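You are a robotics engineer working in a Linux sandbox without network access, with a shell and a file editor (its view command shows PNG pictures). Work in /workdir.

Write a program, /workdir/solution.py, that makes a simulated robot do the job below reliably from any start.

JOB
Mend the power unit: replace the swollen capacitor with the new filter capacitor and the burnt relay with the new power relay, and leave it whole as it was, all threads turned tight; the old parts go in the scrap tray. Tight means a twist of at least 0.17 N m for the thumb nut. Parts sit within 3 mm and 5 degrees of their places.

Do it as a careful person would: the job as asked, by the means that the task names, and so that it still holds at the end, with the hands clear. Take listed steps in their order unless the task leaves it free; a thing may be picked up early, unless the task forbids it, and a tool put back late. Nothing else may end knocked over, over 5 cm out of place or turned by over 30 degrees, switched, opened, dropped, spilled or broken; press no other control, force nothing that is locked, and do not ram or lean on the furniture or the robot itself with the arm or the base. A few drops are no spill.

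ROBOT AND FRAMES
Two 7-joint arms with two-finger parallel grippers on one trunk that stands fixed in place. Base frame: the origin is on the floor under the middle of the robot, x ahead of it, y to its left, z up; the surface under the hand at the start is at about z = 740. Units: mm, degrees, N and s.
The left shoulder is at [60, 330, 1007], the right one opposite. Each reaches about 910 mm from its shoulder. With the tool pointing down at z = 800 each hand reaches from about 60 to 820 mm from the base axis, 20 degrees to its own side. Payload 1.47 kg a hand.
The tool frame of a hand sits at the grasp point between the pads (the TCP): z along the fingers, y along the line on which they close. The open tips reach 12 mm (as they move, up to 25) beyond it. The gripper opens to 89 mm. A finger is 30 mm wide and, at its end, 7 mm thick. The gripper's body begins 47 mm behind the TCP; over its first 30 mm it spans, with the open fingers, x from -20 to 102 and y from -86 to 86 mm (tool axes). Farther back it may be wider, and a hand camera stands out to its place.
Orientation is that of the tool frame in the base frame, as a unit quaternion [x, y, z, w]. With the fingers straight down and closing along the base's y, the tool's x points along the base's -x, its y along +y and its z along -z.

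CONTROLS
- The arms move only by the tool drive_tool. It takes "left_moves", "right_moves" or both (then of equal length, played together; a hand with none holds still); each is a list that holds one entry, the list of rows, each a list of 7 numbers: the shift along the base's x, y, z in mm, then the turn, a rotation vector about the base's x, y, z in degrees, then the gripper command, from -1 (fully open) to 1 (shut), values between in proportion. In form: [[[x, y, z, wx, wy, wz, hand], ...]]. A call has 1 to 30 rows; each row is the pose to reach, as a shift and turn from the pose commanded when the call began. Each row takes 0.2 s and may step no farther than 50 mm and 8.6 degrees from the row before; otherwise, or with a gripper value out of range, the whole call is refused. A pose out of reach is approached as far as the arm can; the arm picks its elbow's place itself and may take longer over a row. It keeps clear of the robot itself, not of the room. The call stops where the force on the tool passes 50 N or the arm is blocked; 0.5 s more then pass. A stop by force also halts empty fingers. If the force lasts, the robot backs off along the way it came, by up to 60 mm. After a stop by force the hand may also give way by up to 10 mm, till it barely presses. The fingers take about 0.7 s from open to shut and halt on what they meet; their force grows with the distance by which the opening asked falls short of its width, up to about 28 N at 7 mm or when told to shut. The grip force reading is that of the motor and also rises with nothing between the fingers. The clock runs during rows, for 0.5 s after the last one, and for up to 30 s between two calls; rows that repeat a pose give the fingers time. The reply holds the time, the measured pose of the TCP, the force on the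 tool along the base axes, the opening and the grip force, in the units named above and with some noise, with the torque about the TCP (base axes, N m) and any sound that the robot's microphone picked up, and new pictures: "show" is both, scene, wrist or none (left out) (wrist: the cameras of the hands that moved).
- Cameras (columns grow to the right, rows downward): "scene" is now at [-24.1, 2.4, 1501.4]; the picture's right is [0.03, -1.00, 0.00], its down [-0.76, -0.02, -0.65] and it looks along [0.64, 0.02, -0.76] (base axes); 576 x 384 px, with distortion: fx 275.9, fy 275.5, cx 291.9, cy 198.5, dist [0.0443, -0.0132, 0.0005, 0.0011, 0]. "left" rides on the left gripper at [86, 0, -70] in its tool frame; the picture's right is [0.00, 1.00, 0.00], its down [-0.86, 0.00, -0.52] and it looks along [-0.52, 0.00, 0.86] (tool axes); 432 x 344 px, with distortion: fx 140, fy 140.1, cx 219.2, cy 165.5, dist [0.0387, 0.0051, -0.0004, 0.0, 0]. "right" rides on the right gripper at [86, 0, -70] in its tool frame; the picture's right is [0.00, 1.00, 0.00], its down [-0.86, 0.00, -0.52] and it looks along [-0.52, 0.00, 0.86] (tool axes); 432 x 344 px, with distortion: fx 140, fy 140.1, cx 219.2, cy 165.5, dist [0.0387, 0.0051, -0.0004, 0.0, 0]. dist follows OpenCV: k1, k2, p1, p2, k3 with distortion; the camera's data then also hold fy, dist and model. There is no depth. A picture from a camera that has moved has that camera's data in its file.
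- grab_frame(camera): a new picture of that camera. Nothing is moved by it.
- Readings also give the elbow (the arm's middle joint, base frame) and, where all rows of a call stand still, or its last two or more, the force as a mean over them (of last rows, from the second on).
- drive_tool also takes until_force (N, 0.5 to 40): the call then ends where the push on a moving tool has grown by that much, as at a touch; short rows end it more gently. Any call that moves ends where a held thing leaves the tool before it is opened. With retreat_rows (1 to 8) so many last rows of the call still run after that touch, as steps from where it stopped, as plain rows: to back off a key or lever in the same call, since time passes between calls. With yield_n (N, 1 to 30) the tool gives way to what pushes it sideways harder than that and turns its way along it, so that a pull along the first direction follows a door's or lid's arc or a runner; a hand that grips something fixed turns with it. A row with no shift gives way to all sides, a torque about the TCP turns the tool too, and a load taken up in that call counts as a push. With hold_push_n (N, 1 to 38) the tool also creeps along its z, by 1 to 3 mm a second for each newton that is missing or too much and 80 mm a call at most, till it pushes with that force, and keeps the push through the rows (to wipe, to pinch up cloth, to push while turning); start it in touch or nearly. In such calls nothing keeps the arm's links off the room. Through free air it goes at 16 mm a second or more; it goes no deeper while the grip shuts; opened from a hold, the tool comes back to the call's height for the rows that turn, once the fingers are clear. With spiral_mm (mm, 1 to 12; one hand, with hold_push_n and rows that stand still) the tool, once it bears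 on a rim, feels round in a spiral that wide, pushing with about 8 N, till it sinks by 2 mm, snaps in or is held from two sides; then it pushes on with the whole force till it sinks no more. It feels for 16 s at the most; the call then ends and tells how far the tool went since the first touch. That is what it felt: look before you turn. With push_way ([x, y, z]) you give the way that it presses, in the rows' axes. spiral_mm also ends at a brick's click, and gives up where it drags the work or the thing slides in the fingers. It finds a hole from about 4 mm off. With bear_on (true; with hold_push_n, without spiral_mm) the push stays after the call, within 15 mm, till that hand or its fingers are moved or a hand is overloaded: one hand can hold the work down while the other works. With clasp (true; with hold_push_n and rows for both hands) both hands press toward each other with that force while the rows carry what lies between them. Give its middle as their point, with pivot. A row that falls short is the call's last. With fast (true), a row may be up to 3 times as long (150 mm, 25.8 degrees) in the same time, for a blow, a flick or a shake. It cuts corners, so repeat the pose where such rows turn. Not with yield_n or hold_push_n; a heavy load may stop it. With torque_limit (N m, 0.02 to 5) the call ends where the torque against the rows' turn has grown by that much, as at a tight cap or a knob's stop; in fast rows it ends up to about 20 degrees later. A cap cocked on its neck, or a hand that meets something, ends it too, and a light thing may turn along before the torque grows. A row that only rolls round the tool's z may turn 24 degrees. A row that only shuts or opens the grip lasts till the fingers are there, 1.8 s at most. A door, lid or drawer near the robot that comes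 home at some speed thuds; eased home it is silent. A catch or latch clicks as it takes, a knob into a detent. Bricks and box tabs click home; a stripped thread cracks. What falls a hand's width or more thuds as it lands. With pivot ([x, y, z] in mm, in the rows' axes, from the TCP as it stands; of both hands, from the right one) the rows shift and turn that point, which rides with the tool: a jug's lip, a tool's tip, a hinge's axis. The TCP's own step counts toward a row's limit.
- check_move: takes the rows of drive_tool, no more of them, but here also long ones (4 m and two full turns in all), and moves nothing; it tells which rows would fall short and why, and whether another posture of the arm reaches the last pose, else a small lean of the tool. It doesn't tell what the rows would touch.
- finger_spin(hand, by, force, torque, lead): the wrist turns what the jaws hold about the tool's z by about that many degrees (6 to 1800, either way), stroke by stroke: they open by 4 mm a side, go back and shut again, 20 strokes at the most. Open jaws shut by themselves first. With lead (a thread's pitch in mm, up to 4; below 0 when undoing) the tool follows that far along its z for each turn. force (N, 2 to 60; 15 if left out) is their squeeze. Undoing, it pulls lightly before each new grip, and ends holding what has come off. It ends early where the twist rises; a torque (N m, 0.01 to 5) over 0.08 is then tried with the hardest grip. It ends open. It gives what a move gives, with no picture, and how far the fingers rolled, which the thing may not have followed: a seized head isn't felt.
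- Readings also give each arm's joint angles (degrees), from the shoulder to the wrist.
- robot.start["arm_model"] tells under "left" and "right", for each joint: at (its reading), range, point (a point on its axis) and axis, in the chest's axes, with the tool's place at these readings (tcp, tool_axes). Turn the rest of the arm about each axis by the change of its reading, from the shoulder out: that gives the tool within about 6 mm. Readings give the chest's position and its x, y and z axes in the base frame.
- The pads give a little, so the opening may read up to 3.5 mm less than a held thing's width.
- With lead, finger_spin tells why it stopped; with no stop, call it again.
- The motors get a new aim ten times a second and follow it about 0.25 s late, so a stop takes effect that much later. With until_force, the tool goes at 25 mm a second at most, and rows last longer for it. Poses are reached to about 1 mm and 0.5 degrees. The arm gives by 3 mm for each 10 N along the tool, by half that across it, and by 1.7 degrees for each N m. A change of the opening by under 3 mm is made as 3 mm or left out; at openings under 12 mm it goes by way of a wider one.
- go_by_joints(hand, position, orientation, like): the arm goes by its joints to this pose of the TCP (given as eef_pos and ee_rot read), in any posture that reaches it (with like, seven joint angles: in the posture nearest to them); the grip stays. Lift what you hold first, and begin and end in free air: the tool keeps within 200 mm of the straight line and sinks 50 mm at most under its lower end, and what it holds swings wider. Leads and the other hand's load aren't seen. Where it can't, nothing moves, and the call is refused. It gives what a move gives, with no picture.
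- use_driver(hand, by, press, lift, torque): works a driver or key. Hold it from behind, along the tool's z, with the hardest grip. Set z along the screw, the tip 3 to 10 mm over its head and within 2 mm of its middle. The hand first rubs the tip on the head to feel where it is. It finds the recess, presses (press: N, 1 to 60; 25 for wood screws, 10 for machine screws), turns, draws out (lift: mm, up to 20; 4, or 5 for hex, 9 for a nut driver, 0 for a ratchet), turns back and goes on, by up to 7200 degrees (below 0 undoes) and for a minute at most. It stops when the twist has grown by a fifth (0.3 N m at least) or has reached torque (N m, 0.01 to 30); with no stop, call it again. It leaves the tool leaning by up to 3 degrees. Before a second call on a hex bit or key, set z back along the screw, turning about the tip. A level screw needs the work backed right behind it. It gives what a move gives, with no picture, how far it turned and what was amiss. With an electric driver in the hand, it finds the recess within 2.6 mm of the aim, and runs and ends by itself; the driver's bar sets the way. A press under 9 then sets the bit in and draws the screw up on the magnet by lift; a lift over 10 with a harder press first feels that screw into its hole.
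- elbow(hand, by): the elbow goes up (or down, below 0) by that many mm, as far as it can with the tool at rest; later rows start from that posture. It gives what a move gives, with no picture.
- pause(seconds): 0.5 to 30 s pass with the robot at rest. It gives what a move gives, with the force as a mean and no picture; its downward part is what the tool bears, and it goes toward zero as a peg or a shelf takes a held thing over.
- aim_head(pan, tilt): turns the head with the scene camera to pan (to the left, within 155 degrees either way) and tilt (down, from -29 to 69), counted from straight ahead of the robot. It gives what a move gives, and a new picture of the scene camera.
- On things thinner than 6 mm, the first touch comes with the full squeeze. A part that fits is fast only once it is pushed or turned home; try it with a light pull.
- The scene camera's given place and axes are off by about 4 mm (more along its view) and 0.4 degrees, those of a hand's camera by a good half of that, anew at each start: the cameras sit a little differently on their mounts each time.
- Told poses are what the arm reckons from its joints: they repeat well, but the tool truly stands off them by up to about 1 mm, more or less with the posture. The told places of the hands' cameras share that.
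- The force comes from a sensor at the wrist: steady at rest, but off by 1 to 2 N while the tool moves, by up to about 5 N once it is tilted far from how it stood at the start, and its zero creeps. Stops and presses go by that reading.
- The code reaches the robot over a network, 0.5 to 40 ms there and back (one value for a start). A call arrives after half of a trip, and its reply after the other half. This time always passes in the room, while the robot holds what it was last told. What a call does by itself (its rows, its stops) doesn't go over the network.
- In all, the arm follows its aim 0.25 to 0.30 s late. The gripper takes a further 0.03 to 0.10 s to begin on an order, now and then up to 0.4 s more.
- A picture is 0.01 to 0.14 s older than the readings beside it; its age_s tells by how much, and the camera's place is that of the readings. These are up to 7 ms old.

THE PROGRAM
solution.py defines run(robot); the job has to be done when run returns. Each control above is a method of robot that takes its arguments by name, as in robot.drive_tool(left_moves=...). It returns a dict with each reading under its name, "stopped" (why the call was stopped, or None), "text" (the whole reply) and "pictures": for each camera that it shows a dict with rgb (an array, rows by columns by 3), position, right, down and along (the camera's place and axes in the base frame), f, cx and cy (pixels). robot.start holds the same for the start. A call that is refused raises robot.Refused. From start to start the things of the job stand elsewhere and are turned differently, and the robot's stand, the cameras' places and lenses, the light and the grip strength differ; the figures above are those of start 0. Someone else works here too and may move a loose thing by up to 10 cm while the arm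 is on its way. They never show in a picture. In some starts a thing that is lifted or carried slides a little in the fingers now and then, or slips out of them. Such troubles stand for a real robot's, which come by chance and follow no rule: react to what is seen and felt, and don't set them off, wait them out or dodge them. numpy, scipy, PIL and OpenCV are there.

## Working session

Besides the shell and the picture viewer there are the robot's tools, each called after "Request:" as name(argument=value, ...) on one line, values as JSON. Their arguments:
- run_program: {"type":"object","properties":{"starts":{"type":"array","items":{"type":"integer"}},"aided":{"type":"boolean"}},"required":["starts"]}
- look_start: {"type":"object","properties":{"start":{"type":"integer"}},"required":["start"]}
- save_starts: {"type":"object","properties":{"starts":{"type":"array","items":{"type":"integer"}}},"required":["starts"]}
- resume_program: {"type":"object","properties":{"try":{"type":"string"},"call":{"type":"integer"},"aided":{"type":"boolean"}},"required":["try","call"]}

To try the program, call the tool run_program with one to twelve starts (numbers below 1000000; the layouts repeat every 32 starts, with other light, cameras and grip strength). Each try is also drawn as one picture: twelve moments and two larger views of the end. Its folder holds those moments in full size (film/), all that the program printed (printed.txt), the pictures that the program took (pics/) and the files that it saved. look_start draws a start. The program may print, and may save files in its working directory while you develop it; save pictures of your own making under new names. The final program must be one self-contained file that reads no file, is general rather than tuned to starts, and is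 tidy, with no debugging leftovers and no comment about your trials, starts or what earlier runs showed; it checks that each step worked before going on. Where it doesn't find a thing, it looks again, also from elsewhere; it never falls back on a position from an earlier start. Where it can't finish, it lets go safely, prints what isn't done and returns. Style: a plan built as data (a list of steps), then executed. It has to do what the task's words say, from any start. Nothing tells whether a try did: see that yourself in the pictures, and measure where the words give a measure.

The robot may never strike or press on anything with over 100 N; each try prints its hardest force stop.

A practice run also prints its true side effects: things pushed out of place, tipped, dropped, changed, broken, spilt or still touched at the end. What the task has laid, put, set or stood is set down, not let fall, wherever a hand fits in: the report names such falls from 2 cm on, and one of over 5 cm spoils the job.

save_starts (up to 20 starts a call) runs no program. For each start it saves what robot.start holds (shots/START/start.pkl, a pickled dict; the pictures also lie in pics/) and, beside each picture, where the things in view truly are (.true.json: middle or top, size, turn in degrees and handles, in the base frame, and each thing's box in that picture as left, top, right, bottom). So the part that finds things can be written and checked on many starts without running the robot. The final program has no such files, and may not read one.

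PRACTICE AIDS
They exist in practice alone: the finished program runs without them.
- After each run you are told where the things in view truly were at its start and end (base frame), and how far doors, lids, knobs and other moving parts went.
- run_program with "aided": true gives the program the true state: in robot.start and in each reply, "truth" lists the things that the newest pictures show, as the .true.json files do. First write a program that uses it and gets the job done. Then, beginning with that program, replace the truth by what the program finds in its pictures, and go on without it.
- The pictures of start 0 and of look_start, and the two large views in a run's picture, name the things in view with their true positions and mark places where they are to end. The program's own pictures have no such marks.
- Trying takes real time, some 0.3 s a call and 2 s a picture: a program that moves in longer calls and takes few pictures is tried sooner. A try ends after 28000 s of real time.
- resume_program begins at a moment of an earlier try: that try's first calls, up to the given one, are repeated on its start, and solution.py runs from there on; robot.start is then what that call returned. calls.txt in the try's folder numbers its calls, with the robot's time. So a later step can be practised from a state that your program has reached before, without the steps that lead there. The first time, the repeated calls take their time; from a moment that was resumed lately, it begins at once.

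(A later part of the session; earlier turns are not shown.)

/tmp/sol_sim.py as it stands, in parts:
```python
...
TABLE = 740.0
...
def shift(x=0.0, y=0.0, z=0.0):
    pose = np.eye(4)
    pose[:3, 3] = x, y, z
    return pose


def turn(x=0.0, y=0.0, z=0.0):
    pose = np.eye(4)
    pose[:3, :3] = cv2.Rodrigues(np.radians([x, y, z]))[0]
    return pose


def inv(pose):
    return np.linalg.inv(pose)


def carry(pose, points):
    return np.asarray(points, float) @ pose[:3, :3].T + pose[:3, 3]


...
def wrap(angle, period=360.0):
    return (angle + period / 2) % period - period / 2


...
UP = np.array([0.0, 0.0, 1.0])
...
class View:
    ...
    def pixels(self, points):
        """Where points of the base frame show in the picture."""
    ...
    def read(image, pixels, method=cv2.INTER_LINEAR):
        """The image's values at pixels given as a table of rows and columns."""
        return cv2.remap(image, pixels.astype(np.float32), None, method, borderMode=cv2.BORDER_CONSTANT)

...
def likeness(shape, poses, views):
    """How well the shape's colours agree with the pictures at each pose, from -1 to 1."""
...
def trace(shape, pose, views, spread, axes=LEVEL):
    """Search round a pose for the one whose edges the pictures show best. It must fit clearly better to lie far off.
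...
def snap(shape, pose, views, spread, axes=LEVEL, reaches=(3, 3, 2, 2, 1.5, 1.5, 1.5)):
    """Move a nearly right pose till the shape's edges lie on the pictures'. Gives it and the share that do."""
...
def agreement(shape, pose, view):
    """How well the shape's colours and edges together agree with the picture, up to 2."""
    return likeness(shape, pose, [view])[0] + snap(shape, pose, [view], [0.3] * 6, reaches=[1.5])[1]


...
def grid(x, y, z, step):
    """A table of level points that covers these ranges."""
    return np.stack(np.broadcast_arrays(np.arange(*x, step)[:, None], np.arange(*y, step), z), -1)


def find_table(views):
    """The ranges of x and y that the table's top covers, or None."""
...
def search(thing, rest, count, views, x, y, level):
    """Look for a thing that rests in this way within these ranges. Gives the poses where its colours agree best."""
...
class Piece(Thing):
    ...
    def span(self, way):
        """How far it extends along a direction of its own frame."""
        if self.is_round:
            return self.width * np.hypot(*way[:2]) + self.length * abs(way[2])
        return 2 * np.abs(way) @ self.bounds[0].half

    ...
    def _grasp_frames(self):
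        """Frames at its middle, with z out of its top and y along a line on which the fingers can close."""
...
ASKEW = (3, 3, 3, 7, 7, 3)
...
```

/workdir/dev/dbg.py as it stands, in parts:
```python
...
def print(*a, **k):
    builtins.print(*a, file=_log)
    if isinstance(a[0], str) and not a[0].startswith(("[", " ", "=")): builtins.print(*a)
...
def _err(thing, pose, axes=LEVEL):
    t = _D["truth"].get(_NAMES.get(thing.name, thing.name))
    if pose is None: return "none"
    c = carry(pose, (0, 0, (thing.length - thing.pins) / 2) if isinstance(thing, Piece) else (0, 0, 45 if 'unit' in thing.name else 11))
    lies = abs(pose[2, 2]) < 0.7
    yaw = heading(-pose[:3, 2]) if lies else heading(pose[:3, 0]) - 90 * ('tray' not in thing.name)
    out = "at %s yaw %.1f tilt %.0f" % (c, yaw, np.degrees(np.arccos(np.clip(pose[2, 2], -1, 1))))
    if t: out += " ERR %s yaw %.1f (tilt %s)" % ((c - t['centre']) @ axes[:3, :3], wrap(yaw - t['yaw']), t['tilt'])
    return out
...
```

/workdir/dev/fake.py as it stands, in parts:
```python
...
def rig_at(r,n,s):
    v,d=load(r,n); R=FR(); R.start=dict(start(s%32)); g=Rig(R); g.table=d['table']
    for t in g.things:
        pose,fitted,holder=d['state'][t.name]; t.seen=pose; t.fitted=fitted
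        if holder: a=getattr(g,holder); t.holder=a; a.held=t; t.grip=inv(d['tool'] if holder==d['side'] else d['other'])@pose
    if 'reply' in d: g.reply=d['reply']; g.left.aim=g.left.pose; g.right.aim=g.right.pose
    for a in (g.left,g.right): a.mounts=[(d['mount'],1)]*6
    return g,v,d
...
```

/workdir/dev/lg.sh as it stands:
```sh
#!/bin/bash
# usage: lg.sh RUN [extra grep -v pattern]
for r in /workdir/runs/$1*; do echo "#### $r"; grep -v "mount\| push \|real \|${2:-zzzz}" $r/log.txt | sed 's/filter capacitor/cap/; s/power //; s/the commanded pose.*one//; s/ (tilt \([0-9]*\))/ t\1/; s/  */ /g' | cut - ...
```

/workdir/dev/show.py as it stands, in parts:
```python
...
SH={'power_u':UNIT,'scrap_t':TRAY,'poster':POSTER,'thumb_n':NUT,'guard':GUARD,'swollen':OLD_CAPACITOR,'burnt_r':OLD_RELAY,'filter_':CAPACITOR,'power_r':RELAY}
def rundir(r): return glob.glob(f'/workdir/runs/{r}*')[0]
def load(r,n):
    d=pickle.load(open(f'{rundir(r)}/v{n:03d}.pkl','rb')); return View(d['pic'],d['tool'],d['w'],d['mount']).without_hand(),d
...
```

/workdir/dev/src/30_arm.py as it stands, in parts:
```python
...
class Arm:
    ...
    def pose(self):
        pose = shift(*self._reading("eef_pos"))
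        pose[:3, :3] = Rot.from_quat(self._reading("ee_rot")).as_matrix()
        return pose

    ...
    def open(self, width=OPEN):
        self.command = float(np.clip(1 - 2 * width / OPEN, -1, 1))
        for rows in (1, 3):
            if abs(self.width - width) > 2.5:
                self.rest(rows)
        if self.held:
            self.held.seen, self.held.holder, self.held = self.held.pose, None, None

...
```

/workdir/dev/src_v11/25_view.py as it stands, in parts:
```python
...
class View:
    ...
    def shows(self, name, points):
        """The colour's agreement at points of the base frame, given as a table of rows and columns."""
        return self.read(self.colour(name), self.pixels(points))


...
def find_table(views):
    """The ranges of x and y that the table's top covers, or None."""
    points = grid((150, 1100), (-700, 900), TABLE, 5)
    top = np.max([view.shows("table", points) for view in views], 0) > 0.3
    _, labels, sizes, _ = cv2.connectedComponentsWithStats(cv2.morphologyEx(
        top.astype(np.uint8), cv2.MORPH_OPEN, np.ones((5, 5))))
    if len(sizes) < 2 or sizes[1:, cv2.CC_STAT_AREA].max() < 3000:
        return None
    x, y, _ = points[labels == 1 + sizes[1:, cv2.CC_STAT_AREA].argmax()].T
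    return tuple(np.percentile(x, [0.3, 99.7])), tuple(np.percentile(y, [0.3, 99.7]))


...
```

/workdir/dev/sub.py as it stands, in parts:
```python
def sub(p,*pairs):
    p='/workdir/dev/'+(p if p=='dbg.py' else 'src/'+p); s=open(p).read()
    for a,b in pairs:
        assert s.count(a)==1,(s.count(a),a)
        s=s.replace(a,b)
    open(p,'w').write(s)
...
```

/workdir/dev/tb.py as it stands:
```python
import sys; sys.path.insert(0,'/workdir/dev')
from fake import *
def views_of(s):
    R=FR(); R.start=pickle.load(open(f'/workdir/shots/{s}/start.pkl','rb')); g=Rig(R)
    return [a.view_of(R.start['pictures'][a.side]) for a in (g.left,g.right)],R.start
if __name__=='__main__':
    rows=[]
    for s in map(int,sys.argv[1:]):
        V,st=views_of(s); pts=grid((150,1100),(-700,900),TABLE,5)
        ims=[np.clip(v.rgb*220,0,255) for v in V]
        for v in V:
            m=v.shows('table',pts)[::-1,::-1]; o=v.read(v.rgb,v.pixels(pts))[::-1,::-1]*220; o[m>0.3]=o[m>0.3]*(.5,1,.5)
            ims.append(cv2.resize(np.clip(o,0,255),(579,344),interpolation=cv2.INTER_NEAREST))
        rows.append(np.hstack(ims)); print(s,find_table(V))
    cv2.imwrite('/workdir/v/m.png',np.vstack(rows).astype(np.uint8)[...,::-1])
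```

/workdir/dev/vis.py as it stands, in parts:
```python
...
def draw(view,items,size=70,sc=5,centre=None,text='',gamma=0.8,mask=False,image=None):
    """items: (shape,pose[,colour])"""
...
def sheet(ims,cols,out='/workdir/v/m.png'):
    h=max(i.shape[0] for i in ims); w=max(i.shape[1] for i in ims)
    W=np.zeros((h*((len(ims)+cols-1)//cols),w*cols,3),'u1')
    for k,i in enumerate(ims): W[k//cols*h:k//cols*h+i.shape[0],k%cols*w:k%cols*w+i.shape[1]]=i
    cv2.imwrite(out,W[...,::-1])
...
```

```bash
cd /workdir/dev; cat > /tmp/t2.py <<'EOF'
import sys,os,json; sys.path.insert(0,'/workdir/dev')
from tb import *
LAY=pickle.load(open('/workdir/dev/layouts.pkl','rb'))
S=sorted(map(int,os.listdir('/workdir/shots'))); out=[]; D={}
for s in S:
    V,st=views_of(s); u=LAY[s%32,'unit'][:2,3]; u=np.round((u-(15,30))/50)*50+(15,30); D[s]=(V,u)
    t=find_table(V); rel=[round(t[0][0]-u[0]),round(t[1][0]-u[1]),round(t[1][1]-u[1])]
    row=[]
    for v in V:
        tp=grid((u[0]-215,u[0]-120),(u[1]-380,u[1]+340),TABLE,5); wp=grid((u[0]-200,u[0]+400),(u[1]+380,u[1]+600),TABLE,5)
        f=lambda p:v.read(v.hsv,v.pixels(p))[v.read(v.clear,v.pixels(p))>.9]
        a,b=f(tp),f(wp); b=b[(np.abs(wrap(b[:,0]-200))<40)&(b[:,2]>.55)]
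        row+=[np.median(a[:,1]),np.percentile(a[:,1],15),np.percentile(b[:,1],90) if len(b)>50 else 0]
    out.append(row)
    if max(abs(rel[0]+225),abs(rel[1]+397),abs(rel[2]-358))>9 or max(row[2],row[5])>.045: print(s,rel,np.round(row,3).tolist())
out=np.array(out); np.set_printoptions(precision=3); print(np.percentile(out,[0,10,50,90,100],0))
pickle.dump({s:([(v.rgb,v.pose,v.lens,v.dist,v.clear) for v in V],u) for s,(V,u) in D.items()},open('/tmp/tv.pkl','wb'))
EOF
python3 /tmp/t2.py
```

```text
18 [-225, -400, 360] [0.10599999874830246, 0.09300000220537186, 0.017000000923871994, 0.17499999701976776, 0.15800000727176666, 0.06599999964237213]
21 [-225, -400, 355] [0.077, 0.068, 0.0, 0.138, 0.132, 0.049]
27 [-225, -395, 360] [0.087, 0.08, 0.0, 0.14, 0.135, 0.049]
403 [-240, -400, 600] [0.10999999940395355, 0.10300000011920929, 0.014999999664723873, 0.164000004529953, 0.15800000727176666, 0.06300000101327896]
1009 [-225, -395, 395] [0.086, 0.079, 0.0, 0.143, 0.137, 0.055]
1013 [-225, -395, 360] [0.101, 0.092, 0.0, 0.151, 0.144, 0.059]
1018 [-225, -395, 355] [0.10199999809265137, 0.08900000154972076, 0.014000000432133675, 0.1469999998807907, 0.13899999856948853, 0.04699999839067459]
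1045 [-225, -400, 360] [0.101, 0.097, 0.0, 0.148, 0.144, 0.046]
1050 [-220, -395, 360] [0.089, 0.081, 0.0, 0.125, 0.117, 0.046]
1051 [-225, -395, 360] [0.092, 0.085, 0.0, 0.151, 0.144, 0.061]
1054 [-225, -395, 355] [0.097, 0.086, 0.0, 0.142, 0.134, 0.046]
1055 [-225, -395, 365] [0.105, 0.096, 0.0, 0.156, 0.148, 0.049]
[[0.066 0.06  0.    0.073 0.072 0.   ]
 [0.08  0.07  0.    0.097 0.089 0.   ]
 [0.094 0.084 0.    0.124 0.117 0.027]
 [0.107 0.098 0.015 0.148 0.14  0.046]
 [0.122 0.114 0.026 0.175 0.158 0.066]]
```

```bash
cd /workdir/dev; cat > /tmp/e.py <<'EOF'
from sub import *
sub('25_view.py',
('''    points = grid((150, 1100), (-700, 900), TABLE, 5)
    top = np.max([view.shows("table", points) for view in views], 0) > 0.3
''','''    points, top = grid((150, 1100), (-700, 900), TABLE, 5), False
    for view in views:  # Under a colour cast the wall may have the table's hue, but it is paler.
        bluish, richness = view.shows("table", points) > 0.3, view.read(view.hsv[..., 1], view.pixels(points))
        top |= bluish & (richness > 0.65 * np.median(richness[bluish] if bluish.any() else 1))
'''))
EOF
PYTHONPATH=. python3 /tmp/e.py; cat > /tmp/t2.py <<'EOF'
import sys,os,json; sys.path.insert(0,'/workdir/dev')
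from tb import *
LAY=pickle.load(open('/workdir/dev/layouts.pkl','rb'))
S=sorted(map(int,os.listdir('/workdir/shots'))); out=[]
for s in S:
    V,st=views_of(s); u=LAY[s%32,'unit'][:2,3]; u=np.round((u-(15,30))/50)*50+(15,30)
    t=find_table(V); rel=[round(t[0][0]-u[0]),round(t[1][0]-u[1]),round(t[1][1]-u[1]),round(t[0][1])]; out.append(rel)
    if max(abs(rel[0]+225),abs(rel[1]+397),abs(rel[2]-358))>9: print(s,rel)
print(np.percentile(out,[0,10,50,90,100],0))
EOF
python3 /tmp/t2.py
```

```text
[[-230. -405.  350. 1095.]
 [-225. -400.  355. 1095.]
 [-225. -395.  355. 1095.]
 [-225. -395.  360. 1095.]
 [-220. -390.  365. 1095.]]
```

```bash
cd /workdir; python3 dev/show.py 059_start389 17 6 16; dev/lg.sh 059_start412 | awk '/== put the guard back/,/== screw/' | cut -c1-170;  dev/lg.sh 059_start410 | awk '/== put the guard back/,/== screw/' | cut -c1-170; dev/lg.sh 059_start394 | awk '/== put the burnt relay/,/== plug in the relay/' | cut -c1-170
```

```text
== put the guard back [271 557s]
[282 572s] v24 spot guard at [ 489.9 -189.2 768.1] yaw -134.7 tilt 0 [1.34, 1.34, 1.33] 2.5s
[289 585s] v25 spot guard at [ 489.8 -189.1 768.6] yaw -134.6 tilt 0 [1.39, 1.39, 1.39] 2.5s
[293 594s] shut left 56.0 grip 27.6 [0.2 0.1 0.4]
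 pick left ('use', array([ 0. , -0.1, -44.6]))
[295 600s] drive_tool {} stopped in row 10 (left hand): the held thing left the tool; z 837.9 w 0.0
put the guard back: the guard slipped out of the left hand
[310 620s] v26 spot guard at [ 548. -140.4 768.6] yaw -121.9 tilt 0 [1.15, 1.15, 1.15] 6.7s
[318 640s] v27 spot guard at [ 549.4 -137.8 768.7] yaw -121.4 tilt 0 [0.98, 0.98, 0.97] 5.1s
 traced at [ 548.7 -138.3 768.4] yaw -121.3 tilt 2
[322 648s] v28 spot guard at [ 545.1 -138.3 768.9] yaw -121.5 tilt 0 [0.94, 0.94, 0.94] 6.0s
 traced at [ 545.4 -137.2 769.7] yaw -121.8 tilt 3
[326 661s] shut left 65.2 grip 27.0 [0. 1. 5.2]
put the guard back: the left hand missed the guard
[333 669s] v29 spot guard at [ 545.8 -139.5 770.3] yaw -122.7 tilt 3 [0.89, 0.89, 0.88] 5.7s
 traced at [ 546.6 -139.2 770.2] yaw -122.6 tilt 8
[337 678s] v30 spot guard at [ 544. -139.7 772.9] yaw -121.7 tilt 0 [0.95, 0.95, 0.95] 6.6s
 traced at [ 544.4 -139.7 770.5] yaw -121.7 tilt 1
[341 691s] shut left 65.5 grip 27.4 [0. 1.1 4.7]
put the guard back: the left hand missed the guard
[348 699s] v31 spot guard at [ 544.5 -148.5 773. ] yaw -121.6 tilt 0 [0.92, 0.88, 0.87] 6.7s
 traced at [ 545. -146.5 775.9] yaw -121.8 tilt 11
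[352 710s] v32 spot guard at [ 543.5 -150.8 768.1] yaw -123.3 tilt 0 [0.89, 0.88, 0.87] 6.2s
 traced at [ 543.4 -153.6 768.8] yaw -121.9 tilt 4
[355 720s] v33 spot guard at [ 543.3 -145. 772.6] yaw -123.8 tilt 0 [0.9, 0.9, 0.9] 6.6s
 traced at [ 544.2 -144.6 772.5] yaw -126.1 tilt 2
[359 733s] shut left 66.5 grip 27.3 [-0.3 1.1 4.9]
put the guard back: the left hand missed the guard
[366 740s] v34 spot guard at [ 542.6 -151.9 772.9] yaw -123.3 tilt 0 [0.89, 0.89, 0.89] 6.9s
 traced at [ 543.1 -152.1 771.1] yaw -126.8 tilt 5
[370 750s] v35 spot guard at [ 543.7 -148.1 769.2] yaw -125.8 tilt 0 [0.97, 0.97, 0.97] 6.8s
 traced at [ 543.8 -147.9 769. ] yaw -125.9 tilt 1
[373 759s] v36 spot guard at [ 542.4 -148.8 772.1] yaw -128.1 tilt 0 [0.95, 0.94, 0.92] 7.3s
 traced at [ 542.5 -148.7 771.9] yaw -128.0 tilt 0
[377 773s] shut left 66.5 grip 27.5 [1.3 0.7 4.7]
put the guard back: the left hand missed the guard
[384 780s] v37 spot guard at [ 542. -150.7 768.8] yaw -128.8 tilt 0 [0.89, 0.89, 0.88] 6.8s
 traced at [ 541.8 -150.4 768.3] yaw -128.0 tilt 1
[388 790s] v38 spot guard at [ 540. -150.7 772.1] yaw -130.0 tilt 0 [0.95, 0.95, 0.95] 7.5s
 traced at [ 545.2 -144.2 776.5] yaw -128.4 tilt 23
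[394 810s] v39 spot guard at [ 545.6 -144. 776.6] yaw -127.8 tilt 23 [0.94, 0.93, 0.93] 7.4s
 traced at [ 545.4 -143.7 776.8] yaw -127.8 tilt 24
[398 825s] shut left 56.0 grip 28.2 [ 0.3 0.2 -0. ]
 pick left ('move', array([ 12.8, 36.4, -42.7]))
 carried in 2 calls: least x over edge 55, top 60
 feel set_down short 15.7
[409 844s] v40 spot guard at [445.4 109.9 768. ] yaw 0.3 tilt 0 [1.47, 1.46, 1.45] 4.9s
 traced at [445.3 109.7 768.1] yaw 0.3 tilt 0
[413 853s] v41 spot guard at [445.4 109.7 768.2] yaw 0.4 tilt 0 [1.38, 1.38, 1.38] 5.5s
 traced at [445.3 109.7 768. ] yaw 0.4 tilt 0
[417 865s] shut left 56.0 grip 28.3 [0.5 0.2 0.3]
 pick left ('use', array([ 0. , 0. , 90.4]))
[421 874s] v42 held guard moved [-0.1 -0.1 0.4] [-0. 0.1 -0. ] ERR
[421 874s] v42 spot unit at [613.2 77.8 785.1] yaw -90.8 tilt 0 [1.2, 1.2, 1.19] 0.4s
[425 878s] v43 held guard moved [-0.1 -0. 0.1] [ 0. -0. -0.] ERR
 [429 884s] touch [0. 5. 0.] xyh [0.3 4.8 9.1] rot [-0.2 -0.4 0.1] F [-0.7 0.3 3.4] T [-20. -10. 0.] []
 [432 889s] touch [0. 0. 0.] xyh [ 0.6 0.5 -0.5] rot [-0.1 -0.4 0.1] F [-0.3 0.8 3.5] T [ 50. 230. -20.] []
 [432 889s] let go xyh [ 0.6 0.5 -0.5] rot [-0.1 -0.4 0.1] F [-0.3 0.8 3.5] T [ 50. 230. -20.] []
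== screw the thumb nut tight [435 894s]
== put the guard back [314 596s]
[325 613s] v31 spot guard at [469.7 -35.2 768.8] yaw -90.4 tilt 0 [1.36, 1.36, 1.36] 2.1s
[329 618s] v32 spot guard at [469.9 -35.1 768.5] yaw -90.2 tilt 0 [1.27, 1.27, 1.27] 2.1s
[333 627s] shut left 56.1 grip 27.7 [0.1 0.5 0.2]
 pick left ('use', array([ 0.1, 0.2, -0.2]))
 carried in 8 calls: least x over edge 118, top 127
[344 640s] v33 held guard moved [0.3 0. 0.5] [-0. -0. 0.] ERR
[344 640s] v33 spot unit at [614.6 128.1 785.3] yaw -91.4 tilt 0 [1.28, 1.28, 1.28] 0.3s
[348 644s] v34 held guard moved [ 0. -0. -0.1] [0. 0. 0.] ERR
 [352 650s] touch [0. 5. 0.] xyh [0.7 4.5 9.3] rot [ 0. 0.1 -0. ] F [-0.6 0.8 3.9] T [-30. -10. 0.] []
 [355 653s] touch [0. 0. 0.] xyh [ 0.2 -0.4 4. ] rot [ 0. 0.1 -0. ] F [-1. 0.6 1.7] T [-10. 20. 0.] []
 [358 657s] touch [0. 0. 1.5] xyh [ 0.2 -0.4 4.3] rot [0.1 0. 1. ] F [-1.1 1. 4.2] T [ 40. 40. -230.] []
 [361 661s] touch [ 0. 0. -1.5] xyh [ 0.3 -0.1 5. ] rot [ 0. -0.1 -1.2] F [-2.3 1.1 4.6] T [ 80. 10. 240.] []
 [364 665s] touch [0. 0. 3.] xyh [ 0.2 -0.2 6.2] rot [ 0.1 -0.1 2.4] F [-0.6 0.7 4. ] T [ 90. 110. -270.] []
 [367 668s] touch [ 0. 0. -3.] xyh [0.3 0.3 6.4] rot [ 0.1 0. -2.9] F [-0.5 1.5 3.9] T [-20. 130. 50.] []
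 [370 672s] touch [0. 0. 4.5] xyh [0.4 0. 7. ] rot [-0.3 -0.1 4.7] F [-1.1 0.1 4.1] T [ -30. -140. -30.] []
 [373 676s] touch [ 0. 0. -4.5] xyh [ 0.4 -0.1 6.7] rot [ 0.2 -0.2 -4.5] F [-1.4 0.5 3.9] T [110. -90. 10.] []
put the guard back: the guard won't go down over its pegs
[378 681s] v35 held guard moved [-0. 0. 0.] [ 0. -0. 0.] ERR
[378 681s] v35 spot unit at [614.4 127.5 785.6] yaw -91.3 tilt 0 [1.22, 1.21, 1.21] 0.4s
[382 685s] v36 held guard moved [ 0. -0. -0.1] [0. 0. 0.] ERR
 [386 690s] touch [0. 5. 0.] xyh [0.7 4.4 9. ] rot [ 0. -0.1 0.1] F [-0.2 -0. 3.6] T [ 20. -10. 10.] []
 [389 694s] touch [0. 0. 0.] xyh [ 0.5 -0.2 -0.9] rot [-0.1 -0.1 0.1] F [-0.5 0.1 0.9] T [ 0. 160. -70.] []
 [389 694s] let go xyh [ 0.5 -0.2 -0.9] rot [-0.1 -0.1 0.1] F [-0.5 0.1 0.9] T [ 0. 160. -70.] []
== screw the thumb nut tight [392 698s]
== put the burnt relay in the scrap tray [201 462s]
 carried in 8 calls: least x over edge 190, top 80
[211 473s] v18 held burnt relay moved [-0.6 0.2 3. ] [-0. 0.2 0. ] ERR
[211 473s] v18 spot scrap tray at [ 745. -149.6 751.1] yaw 166.3 tilt 0 [1.32, 1.32, 1.32] 0.3s
 feel set_down short 16.5
[220 485s] v19 spot scrap tray at [ 744. -147.6 751. ] yaw 166.5 tilt 0 [1.26, 1.26, 1.25] 0.3s
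 tray 119 119 False
put the burnt relay in the scrap tray: the burnt relay isn't in the scrap tray
[225 489s] v20 spot scrap tray at [ 744.2 -147.7 751. ] yaw 166.6 tilt 0 [1.26, 1.25, 1.25] 0.3s
 tray 119 119 False
[234 499s] v22 spot burnt relay none [] 1.0s
[240 510s] v23 spot burnt relay at [ 634.6 -319.2 759.4] yaw -120.0 tilt 0 [1.05, 1.04, 1.04] 1.1s
[250 527s] v24 spot burnt relay none [0.4, -0.38, -0.38] 0.2s
put the burnt relay in the scrap tray: the burnt relay isn't where it was
[255 532s] v25 spot scrap tray at [ 744.6 -147.3 751.4] yaw 166.5 tilt 0 [1.52, 1.5, 1.5] 0.2s
 tray 119 237 True
== plug in the relay [255 532s]
```

View /workdir/v/m.png

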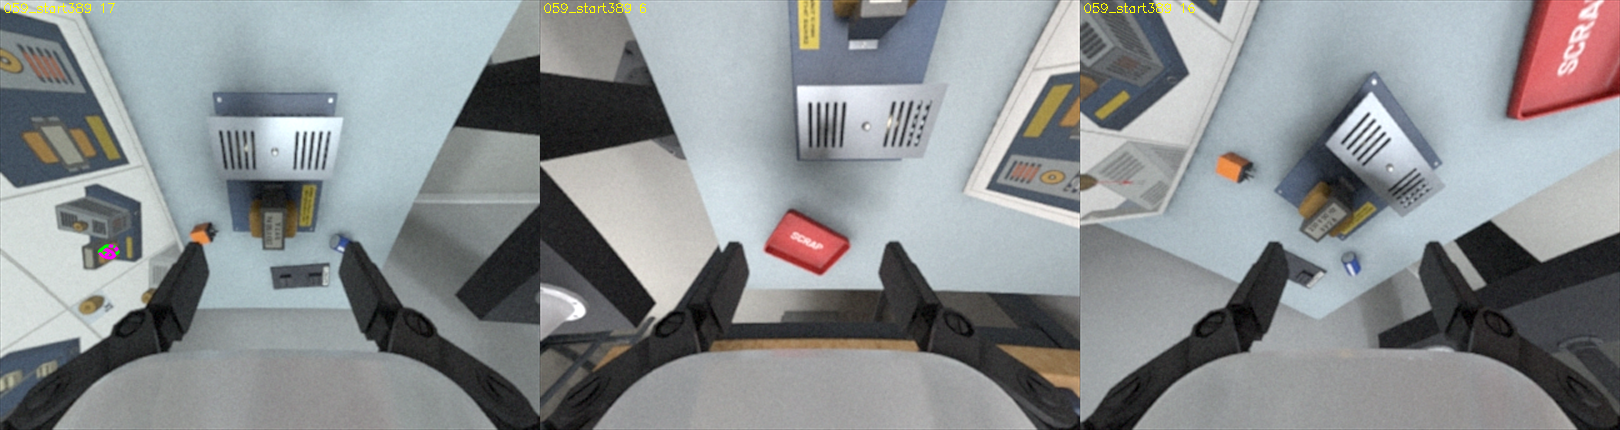

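```bash
cd /workdir; python3 dev/show.py 059_start394 19 23 25 059_start412 26 28 39; grep -n "def corners" -A8 dev/src/*.py; grep -n "def hidden" -A14 dev/src/*.py; sed -n 200,260p dev/src/27_things.py
```

```text
dev/src/22_shapes.py:100:def corners(of):
dev/src/22_shapes.py-101-    signs = np.array([[x, y, z] for x in (-1, 1) for y in (-1, 1) for z in (-1, 1)])
dev/src/22_shapes.py-102-    return carry(of.pose, signs * of.half)
dev/src/22_shapes.py-103-
dev/src/22_shapes.py-104-
dev/src/22_shapes.py-105-def hidden(points, eye, boxes):
dev/src/22_shapes.py-106-    """Which points lie behind one of the boxes."""
dev/src/22_shapes.py-107-    behind = np.zeros(len(points), bool)
dev/src/22_shapes.py-108-    for pose, half in boxes:
dev/src/22_shapes.py:105:def hidden(points, eye, boxes):
dev/src/22_shapes.py-106-    """Which points lie behind one of the boxes."""
dev/src/22_shapes.py-107-    behind = np.zeros(len(points), bool)
dev/src/22_shapes.py-108-    for pose, half in boxes:
dev/src/22_shapes.py-109-        start = (eye - pose[:3, 3]) @ pose[:3, :3]
dev/src/22_shapes.py-110-        way = (points - eye) @ pose[:3, :3] + 1e-9
dev/src/22_shapes.py-111-        cuts = np.stack([(0.6 - half - start) / way, (half - 0.6 - start) / way])
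dev/src/22_shapes.py-112-        behind |= np.maximum(cuts.min(0).max(1), 0) < np.minimum(cuts.max(0).min(1), 1)
dev/src/22_shapes.py-113-    return behind
dev/src/22_shapes.py-114-
dev/src/22_shapes.py-115-
        radii = balls[:, 3] + 7 * (balls[:, 3] > 10)
        for frame, pitch, aside, deep in itertools.product(self._grasp_frames(), (35, 45, 55, 62), (0, 6, 11), (1, 4)):
            for side in (-1, 1):
                tool = (frame @ shift(z=rise) @ turn(y=side * pitch) @ turn(x=180)
                        @ shift(x=-side * aside, z=deep - tip_reach(self.width)))
                up, points = self.tipped(tool), carry(inv(self.pose @ self.bounds[0].pose) @ tool, balls[:, :3])
                fall = max((radii - points @ up).max() - self.span(up) / 2, 0)
                if fall < 5 and self.tips_left(up) < self.tips_left(self.top):
                    yield 0.3 * pitch + aside - 4 * deep + 3 * fall, tool

    def grasps(self, purpose):
        """Tool poses that take it from above, each with how awkward it is.

        A new part is taken by its pin end for use, with the pins toward the camera, so that its head stands out.
        """
        top, frames = self.top, self._grasp_frames()
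        if purpose == "tip":
            yield from self._tipping_grasps()
        if purpose == "tip" or purpose == "use" and self.tips_left(top):
            return
        alongs, pitches = (0, 7, -7), (0, 15, -15, 30, -30, 45, -45)
        rolls = (0, 12, -12, 24, -24, 36, -36) if abs(top[2]) < 0.5 and self.is_round else (0, 8, -8, 16, -16)
        if purpose == "use" and self.is_new:
            frames, alongs, pitches = frames[:1], (self.length / 2 - OFFER_HOLD + FINGER_HALF,), (0, 12, 22)
        elif purpose == "use" and not self.pins:
            alongs = pitches = rolls = (0,)
        high = self.span(top)
        depth = min(26, high - (3 if self.pins else 1.5)) - high / 2
        for frame, along, pitch, roll in itertools.product(frames, alongs, pitches, rolls):
            dip = FINGER_HALF * np.sin(np.radians(abs(pitch))) + np.sin(np.radians(abs(roll))) * self.width / 4
            tool = (frame @ shift(x=along, z=max(-2 - depth, 0)) @ turn(x=roll) @ turn(y=pitch) @ turn(x=180)
                    @ shift(z=max(depth - dip, 1) - tip_reach(self.width)))
            backward = purpose == "use" and not (self.pins or self.is_round) and frame is not frames[0]
            yield 2 * abs(along) + abs(pitch) + abs(roll) * (1 if self.is_round else 3) + 20 * backward, tool


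def read_stripe(view, pose):
    """The turn about a capacitor's axis that brings its frame's -y to the white stripe, or None.

    A highlight on the sleeve is pale as well, but it stays bluish and fades out slowly on both sides.
    """
    angles = np.arange(-180.0, 180.0, 2.0)
    outward = np.c_[np.sin(np.radians(angles)), -np.cos(np.radians(angles)), 0 * angles]
    points = carry(pose, 15 * outward[:, None] + np.arange(13.0, 33.0)[:, None] * UP)
    facing = np.sum(outward @ pose[:3, :3].T * unit_vector(view.eye - points[:, 0]), 1)
    pixels = view.pixels(points)
    _, green, blue = np.moveaxis(view.read(view.rgb, pixels), -1, 0)
    pale = np.percentile(np.clip(green / np.maximum(blue, 0.05), 0, 1), 30, axis=1)
    shown = (view.read(view.clear, pixels).mean(1) > 0.7) & (facing > 0.25)

    def round_about(values, steps):
        return np.array([np.roll(values, step) for step in steps])

    band = round_about(pale, range(-4, 5)).min(0)
    steep, gentle = np.sort([round_about(pale, side * np.arange(8, 11)).mean(0) for side in (-1, 1)], 0)
    stripe = (band > 0.83) & (band - steep > 0.21) & (band - gentle > 0.04) & round_about(shown, range(-10, 11)).all(0)
    return angles[np.argmax(stripe * round_about(pale, range(-6, 7)).mean(0))] if stripe.any() else None


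def read_label(view, pose):
    """The turn about a relay's axis that brings its frame's -y to the bar beside the print on its head, or None."""
```

View /workdir/v/m.png

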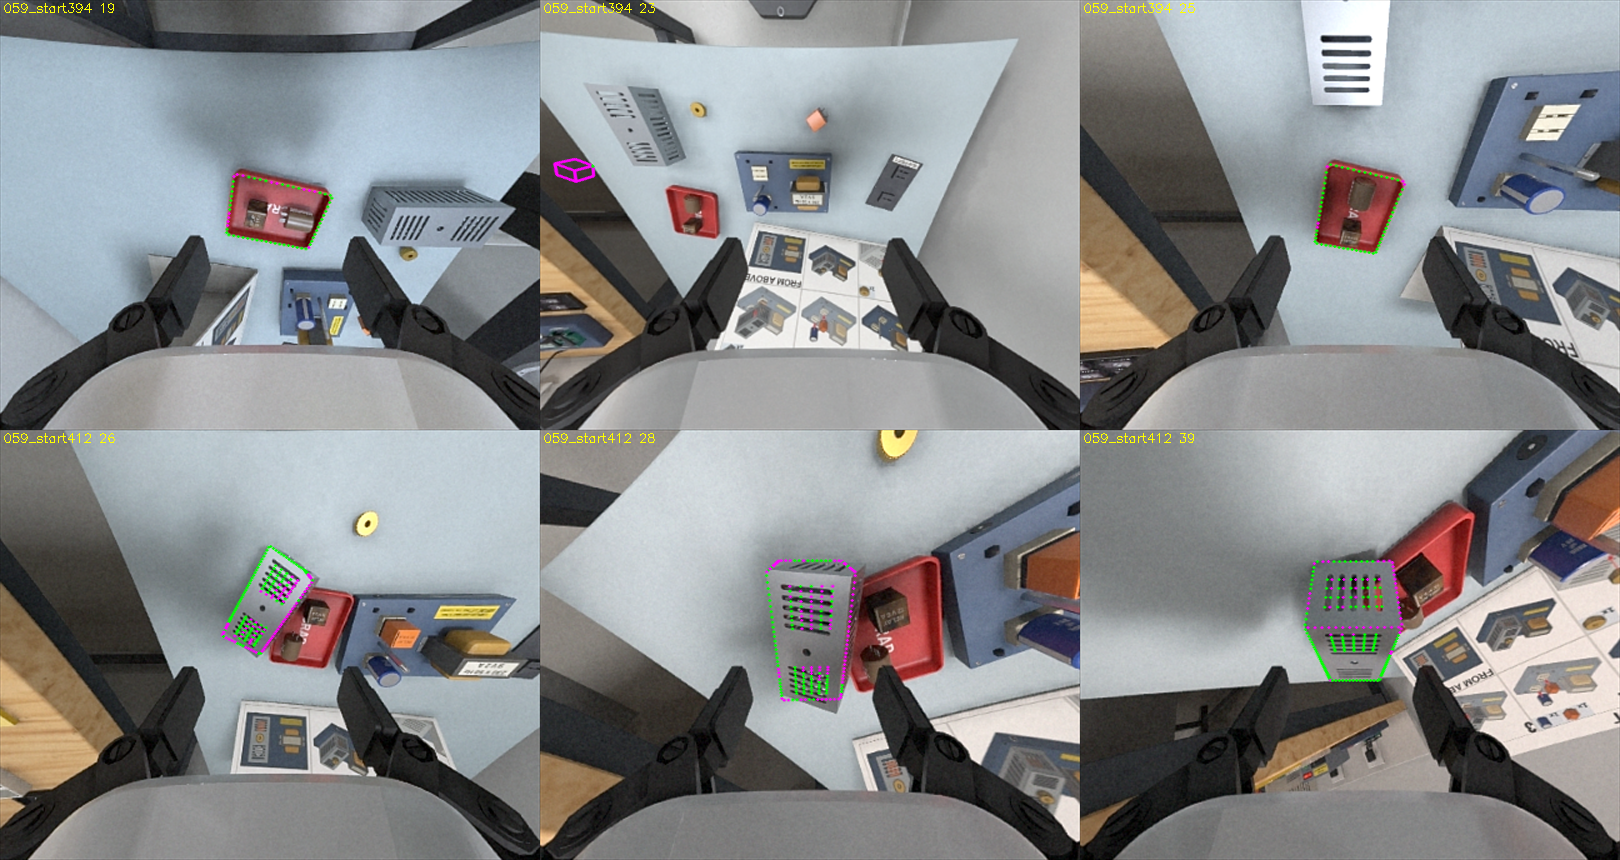

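```bash
cd /workdir/dev; cat > trb.py <<'EOF'
import sys,re; sys.path.insert(0,'/workdir/dev')
from fake import *
rows=[]; ims=[]
pts=grid((-60,61),(-45,46),18,3)
for f in sorted(glob.glob('/workdir/runs/05[4579]_*/log.txt')):
    r=f.split('/')[-2]; L=open(f).read().split('\n'); out=[]
    seen=[(int(re.search(r' v(\d+) ',L[i-1]).group(1)),0) for i,l in enumerate(L) if l.startswith('   tray ')]
    first=[int(re.search(r' v(\d+) ',l).group(1)) for l in L if 'spot scrap tray at' in l]
    for n,_ in seen:
        v,d=load(r,n); T=pickle.load(open(f'{rundir(r)}/f{n:03d}_scrap_t.pkl','rb'))[1]; P=carry(T,pts)
        br=v.shows('brown',P)>.3; inner=(np.abs(pts[...,0])<55)&(np.abs(pts[...,1])<40)
        nr=(v.shows('red',P)<-.3); dark=v.read(v.hsv[...,2],v.pixels(P)); 
        nro=cv2.morphologyEx((nr).astype('u1'),cv2.MORPH_OPEN,np.ones((5,5)))>0
        dk=cv2.morphologyEx((nr&(dark<.8)).astype('u1'),cv2.MORPH_OPEN,np.ones((3,3)))>0
        out.append('%d/%d/%d/%d'%(br.sum(),nr.sum(),nro.sum(),dk.sum()))
        im=np.clip(v.read(v.rgb,v.pixels(carry(T,grid((-60,61),(-45,46),18,1))))*230,0,255).astype('u1')
        m=cv2.resize(nro.astype('u1'),im.shape[1::-1],interpolation=cv2.INTER_NEAREST); cs,_=cv2.findContours(m,cv2.RETR_LIST,cv2.CHAIN_APPROX_NONE); cv2.drawContours(im,cs,-1,(0,255,0),1); ims.append(im)
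    print(r[-3:],'  '.join(out))
sheet(ims,16)
EOF
python3 trb.py
```

```text
321 95/174/130/123  196/289/247/255
329 75/205/143/131  129/374/319/333
336 110/161/128/122  224/311/235/254
323 65/196/140/124  154/321/274/267
325 58/187/135/128  137/361/332/324
330 81/238/222/150  170/412/344/341
331 95/174/128/119  195/323/290/269
333 96/166/152/117  194/286/242/258
335 67/174/131/124  149/335/264/293
338 97/173/132/126  199/288/271/264
341 111/166/137/120  172/306/273/269
342 67/258/255/167  142/390/372/324
345 115/213/127/131  186/290/239/238
347 99/165/154/114
349 99/166/117/120  179/288/239/245
352 88/168/144/119  183/290/230/245
354 94/187/150/125  181/292/238/244
356 84/329/262/255  125/443/361/366
358 99/166/123/121  190/282/233/246
359 100/173/130/124  199/286/251/246
360 121/200/164/131  224/335/254/260
364 97/182/121/116  197/295/241/265
366 108/171/138/121  193/273/258/250
369 98/183/153/121  184/289/229/234
371 109/174/134/111  221/317/236/266
372 108/177/169/129  205/285/281/255
379 101/169/164/119  183/300/281/236
385 94/169/123/121  185/283/238/248
387 63/188/131/120  146/338/264/284
389 61/213/159/144  117/362/302/321
393 113/236/166/160  199/333/286/281
394 119/212/125/128  145/407/385/307  139/413/388/304  237/255/228/238
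399 64/192/142/132  146/343/275/297
403 123/206/131/159
408 130/217/177/151  217/302/290/273
410 101/166/137/125  189/298/280/270
412 104/176/118/120  194/309/252/275
414 96/182/135/124  189/299/248/258
415 98/159/115/113  223/306/220/238
```

View /workdir/v/m.png

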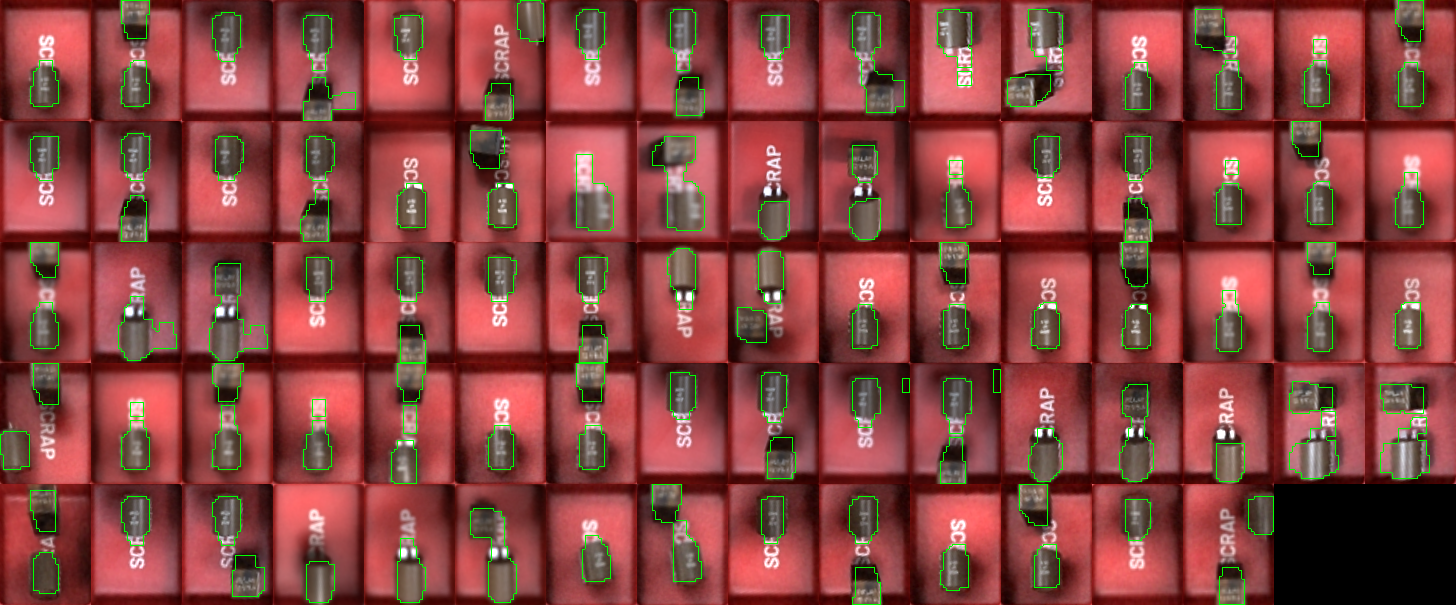

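```bash
cd /workdir/dev; python3 - <<'EOF'
s=open('trb.py').read()
s=s.replace("out.append('%d/%d/%d/%d'%(br.sum(),nr.sum(),nro.sum(),dk.sum()))","""R,G,B=np.moveaxis(v.read(v.rgb,v.pixels(P)),-1,0); c=[cv2.morphologyEx(((R<k*G+o)&(R<.8)).astype('u1'),cv2.MORPH_OPEN,np.ones((3,3))) for k,o in ((1.3,.03),(1.4,.02),(1.5,.02))]; nro=c[1]
        out.append('/'.join(str(x.sum()) for x in c))""").replace("print(r[-3:],'  '.join(out))","print(r[-3:],' '.join(out),end=' | ')")
open('trb.py','w').write(s)
EOF
python3 trb.py
```

```text
321 100/109/121 185/201/217 | 329 115/119/125 188/210/232 | 336 102/115/118 175/201/215 | 323 111/119/125 198/204/223 | 325 110/121/127 214/225/251 | 330 106/112/122 176/185/201 | 331 93/108/117 189/199/229 | 333 92/102/109 166/189/220 | 335 113/114/125 195/201/219 | 338 107/112/123 188/203/228 | 341 89/107/114 185/208/221 | 342 130/143/147 227/246/271 | 345 114/123/125 192/212/229 | 347 102/104/113 | 349 98/106/112 160/175/193 | 352 97/105/115 167/180/211 | 354 91/106/114 175/188/203 | 356 129/131/168 228/236/263 | 358 98/110/119 174/196/206 | 359 103/108/116 176/187/206 | 360 87/107/114 178/189/218 | 364 97/102/110 169/181/195 | 366 84/90/102 163/173/188 | 369 94/108/115 163/182/207 | 371 89/92/104 184/196/207 | 372 96/103/119 169/196/217 | 379 101/106/116 181/185/211 | 385 95/106/114 179/192/220 | 387 118/120/126 200/207/211 | 389 118/121/127 191/211/218 | 393 100/114/128 189/203/236 | 394 94/113/118 182/211/225 175/216/239 174/174/218 | 399 118/118/123 206/213/242 | 403 111/116/136 | 408 102/116/146 207/224/259 | 410 109/117/120 199/196/229 | 412 95/102/116 170/188/210 | 414 87/88/113 167/188/199 | 415 96/103/113 166/178/200 | 
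```

View /workdir/v/m.png

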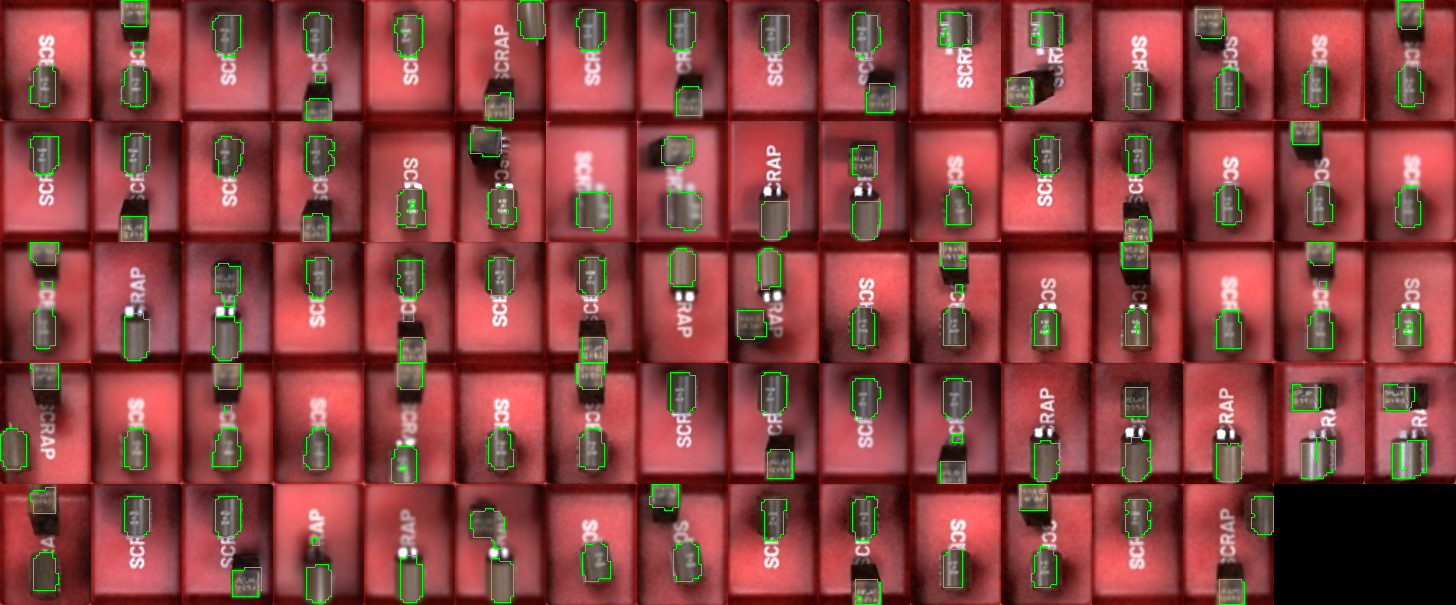

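```bash
cd /workdir/dev; cat > /tmp/t3.py <<'EOF'
import sys,re; sys.path.insert(0,'/workdir/dev')
from fake import *
import collections
R=collections.defaultdict(list)
for f in sorted(glob.glob('/workdir/runs/05[4579]_*/log.txt')):
    r=f.split('/')[-2]
    for l in open(f):
        m=re.search(r' v(\d+) spot (.*) at ',l)
        if not m: continue
        n,name=int(m.group(1)),m.group(2); k=name[:7].replace(' ','_')
        if n<1 or (r.endswith('371') and n>33): continue
        v,d=load(r,n); T=pickle.load(open(f'{rundir(r)}/f{n:03d}_{k}.pkl','rb'))[1]
        if T is None: continue
        V=[v]+([load(r,1)[0]] if n==2 else [])
        R[name].append((round(float(snap(SH[k],T,V,[.3]*6,reaches=[1.5])[1]),2),round(float(likeness(SH[k],T,V)[0]),2),r[-3:],n))
for k,x in R.items(): print(k,len(x),sorted(x)[:5])
EOF
python3 /tmp/t3.py
```

```text
power unit 342 [(0.38, 0.34, '410', 5), (0.38, 0.4, '345', 4), (0.4, 0.28, '393', 29), (0.41, -0.02, '321', 26), (0.41, 0.2, '356', 32)]
scrap tray 195 [(0.51, 0.81, '352', 2), (0.52, 0.73, '321', 2), (0.52, 0.76, '369', 2), (0.54, 0.77, '415', 2), (0.55, 0.77, '394', 2)]
poster 39 [(0.44, 0.68, '372', 2), (0.45, 0.69, '394', 2), (0.51, 0.73, '389', 2), (0.51, 0.76, '329', 2), (0.52, 0.74, '408', 2)]
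filter capacitor 180 [(0.46, 0.55, '389', 24), (0.49, 0.35, '379', 2), (0.51, 0.87, '366', 13), (0.52, 0.38, '366', 2), (0.53, 0.52, '338', 8)]
power relay 129 [(0.48, 0.83, '336', 17), (0.53, 0.81, '336', 18), (0.54, 0.86, '335', 25), (0.57, 0.73, '335', 26), (0.57, 0.86, '399', 17)]
guard 98 [(0.36, 0.48, '412', 32), (0.4, 0.49, '412', 34), (0.4, 0.52, '412', 31), (0.42, 0.52, '412', 36), (0.42, 0.52, '412', 38)]
thumb nut 96 [(0.3, 0.81, '389', 17), (0.41, 0.9, '360', 4), (0.65, 0.85, '341', 7), (0.69, 0.87, '335', 35), (0.73, 0.9, '321', 28)]
burnt relay 1 [(0.06, 0.98, '394', 23)]
```

```bash
cd /workdir/dev; cat > /tmp/t4.py <<'EOF'
import sys,re,time; sys.path.insert(0,'/workdir/dev')
from fake import *
np.set_printoptions(precision=1,suppress=True)
def leanings(piece):
    """Poses in which it would stand on one of its lower edges, with the opposite one propped up."""
    middle,high=piece.middle,piece.span(piece.top)/2
    for frame in piece._grasp_frames(): pass
    top=piece.top
    for way in np.vstack([np.eye(3),-np.eye(3)]):
        if abs(way@top)<0.5:
            out=piece.pose[:3,:3]@way; edge=shift(*middle+out*piece.span(way)/2-high*UP)
            for prop in (11,22):
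                yield edge@turn(*np.cross(UP,out)*np.degrees(np.arcsin(min(prop/piece.span(way),.6))))@inv(edge)@piece.pose
ims=[]
for n in (26,27,28,29,30,35,38,40):
    g,v,d=rig_at('059_start412',n,412); p=g.pieces['guard']; p.seen=pickle.load(open(f'{rundir("059_start412")}/f{n:03d}_guard.pkl','rb'))[1]
    t=time.time(); H=[p.seen]+list(leanings(p)); T=[trace(p.shape,h,[v],ASKEW) for h in H]; A=[agreement(p.shape,x,v) for x in T]; k=int(np.argmax(A))
    print(n,np.round(A,2).tolist(),k,carry(T[k],(0,0,28)),'tilt %.0f'%np.degrees(np.arccos(T[k][2,2])),'%.1fs'%(time.time()-t))
    ims.append(draw(v,[(p.shape,T[k])],200,2,text=str(n)))
sheet(ims,4)
EOF
python3 /tmp/t4.py
```

```text
26 [1.16, 0.9, 0.8, 0.78, 0.46, 1.16, 1.08, 1.2, 0.49] 7 [ 549.6 -138.2  770.5] tilt 10 0.8s
27 [1.06, 0.87, 0.59, 0.57, 0.23, 1.17, 1.08, 1.16, 0.63] 5 [ 546.2 -138.6  774. ] tilt 5 0.7s
28 [0.94, 0.58, 0.36, 0.54, 0.21, 0.63, 0.5, 0.73, 0.24] 0 [ 545.  -138.3  769. ] tilt 0 0.6s
29 [0.88, 0.63, 0.43, 0.55, 0.34, 0.81, 0.55, 0.63, 0.21] 0 [ 546.1 -139.   770.1] tilt 3 0.6s
30 [0.88, 0.63, 0.36, 0.69, 0.15, 0.67, 0.55, 0.77, 0.2] 0 [ 543.5 -139.7  770.8] tilt 0 0.7s
35 [0.97, 0.71, 0.38, 0.43, 0.22, 0.69, 0.59, 0.76, 0.25] 0 [ 543.5 -148.   769.2] tilt 0 0.7s
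38 [0.9, 0.65, 0.36, 0.48, 0.21, 0.71, 0.49, 0.74, 0.19] 0 [ 540.2 -150.5  772.2] tilt 1 0.7s
40 [1.49, 1.44, 0.72, 1.37, 0.34, 1.47, 0.95, 0.78, 0.34] 0 [445.3 109.7 768.1] tilt 0 0.6s
```

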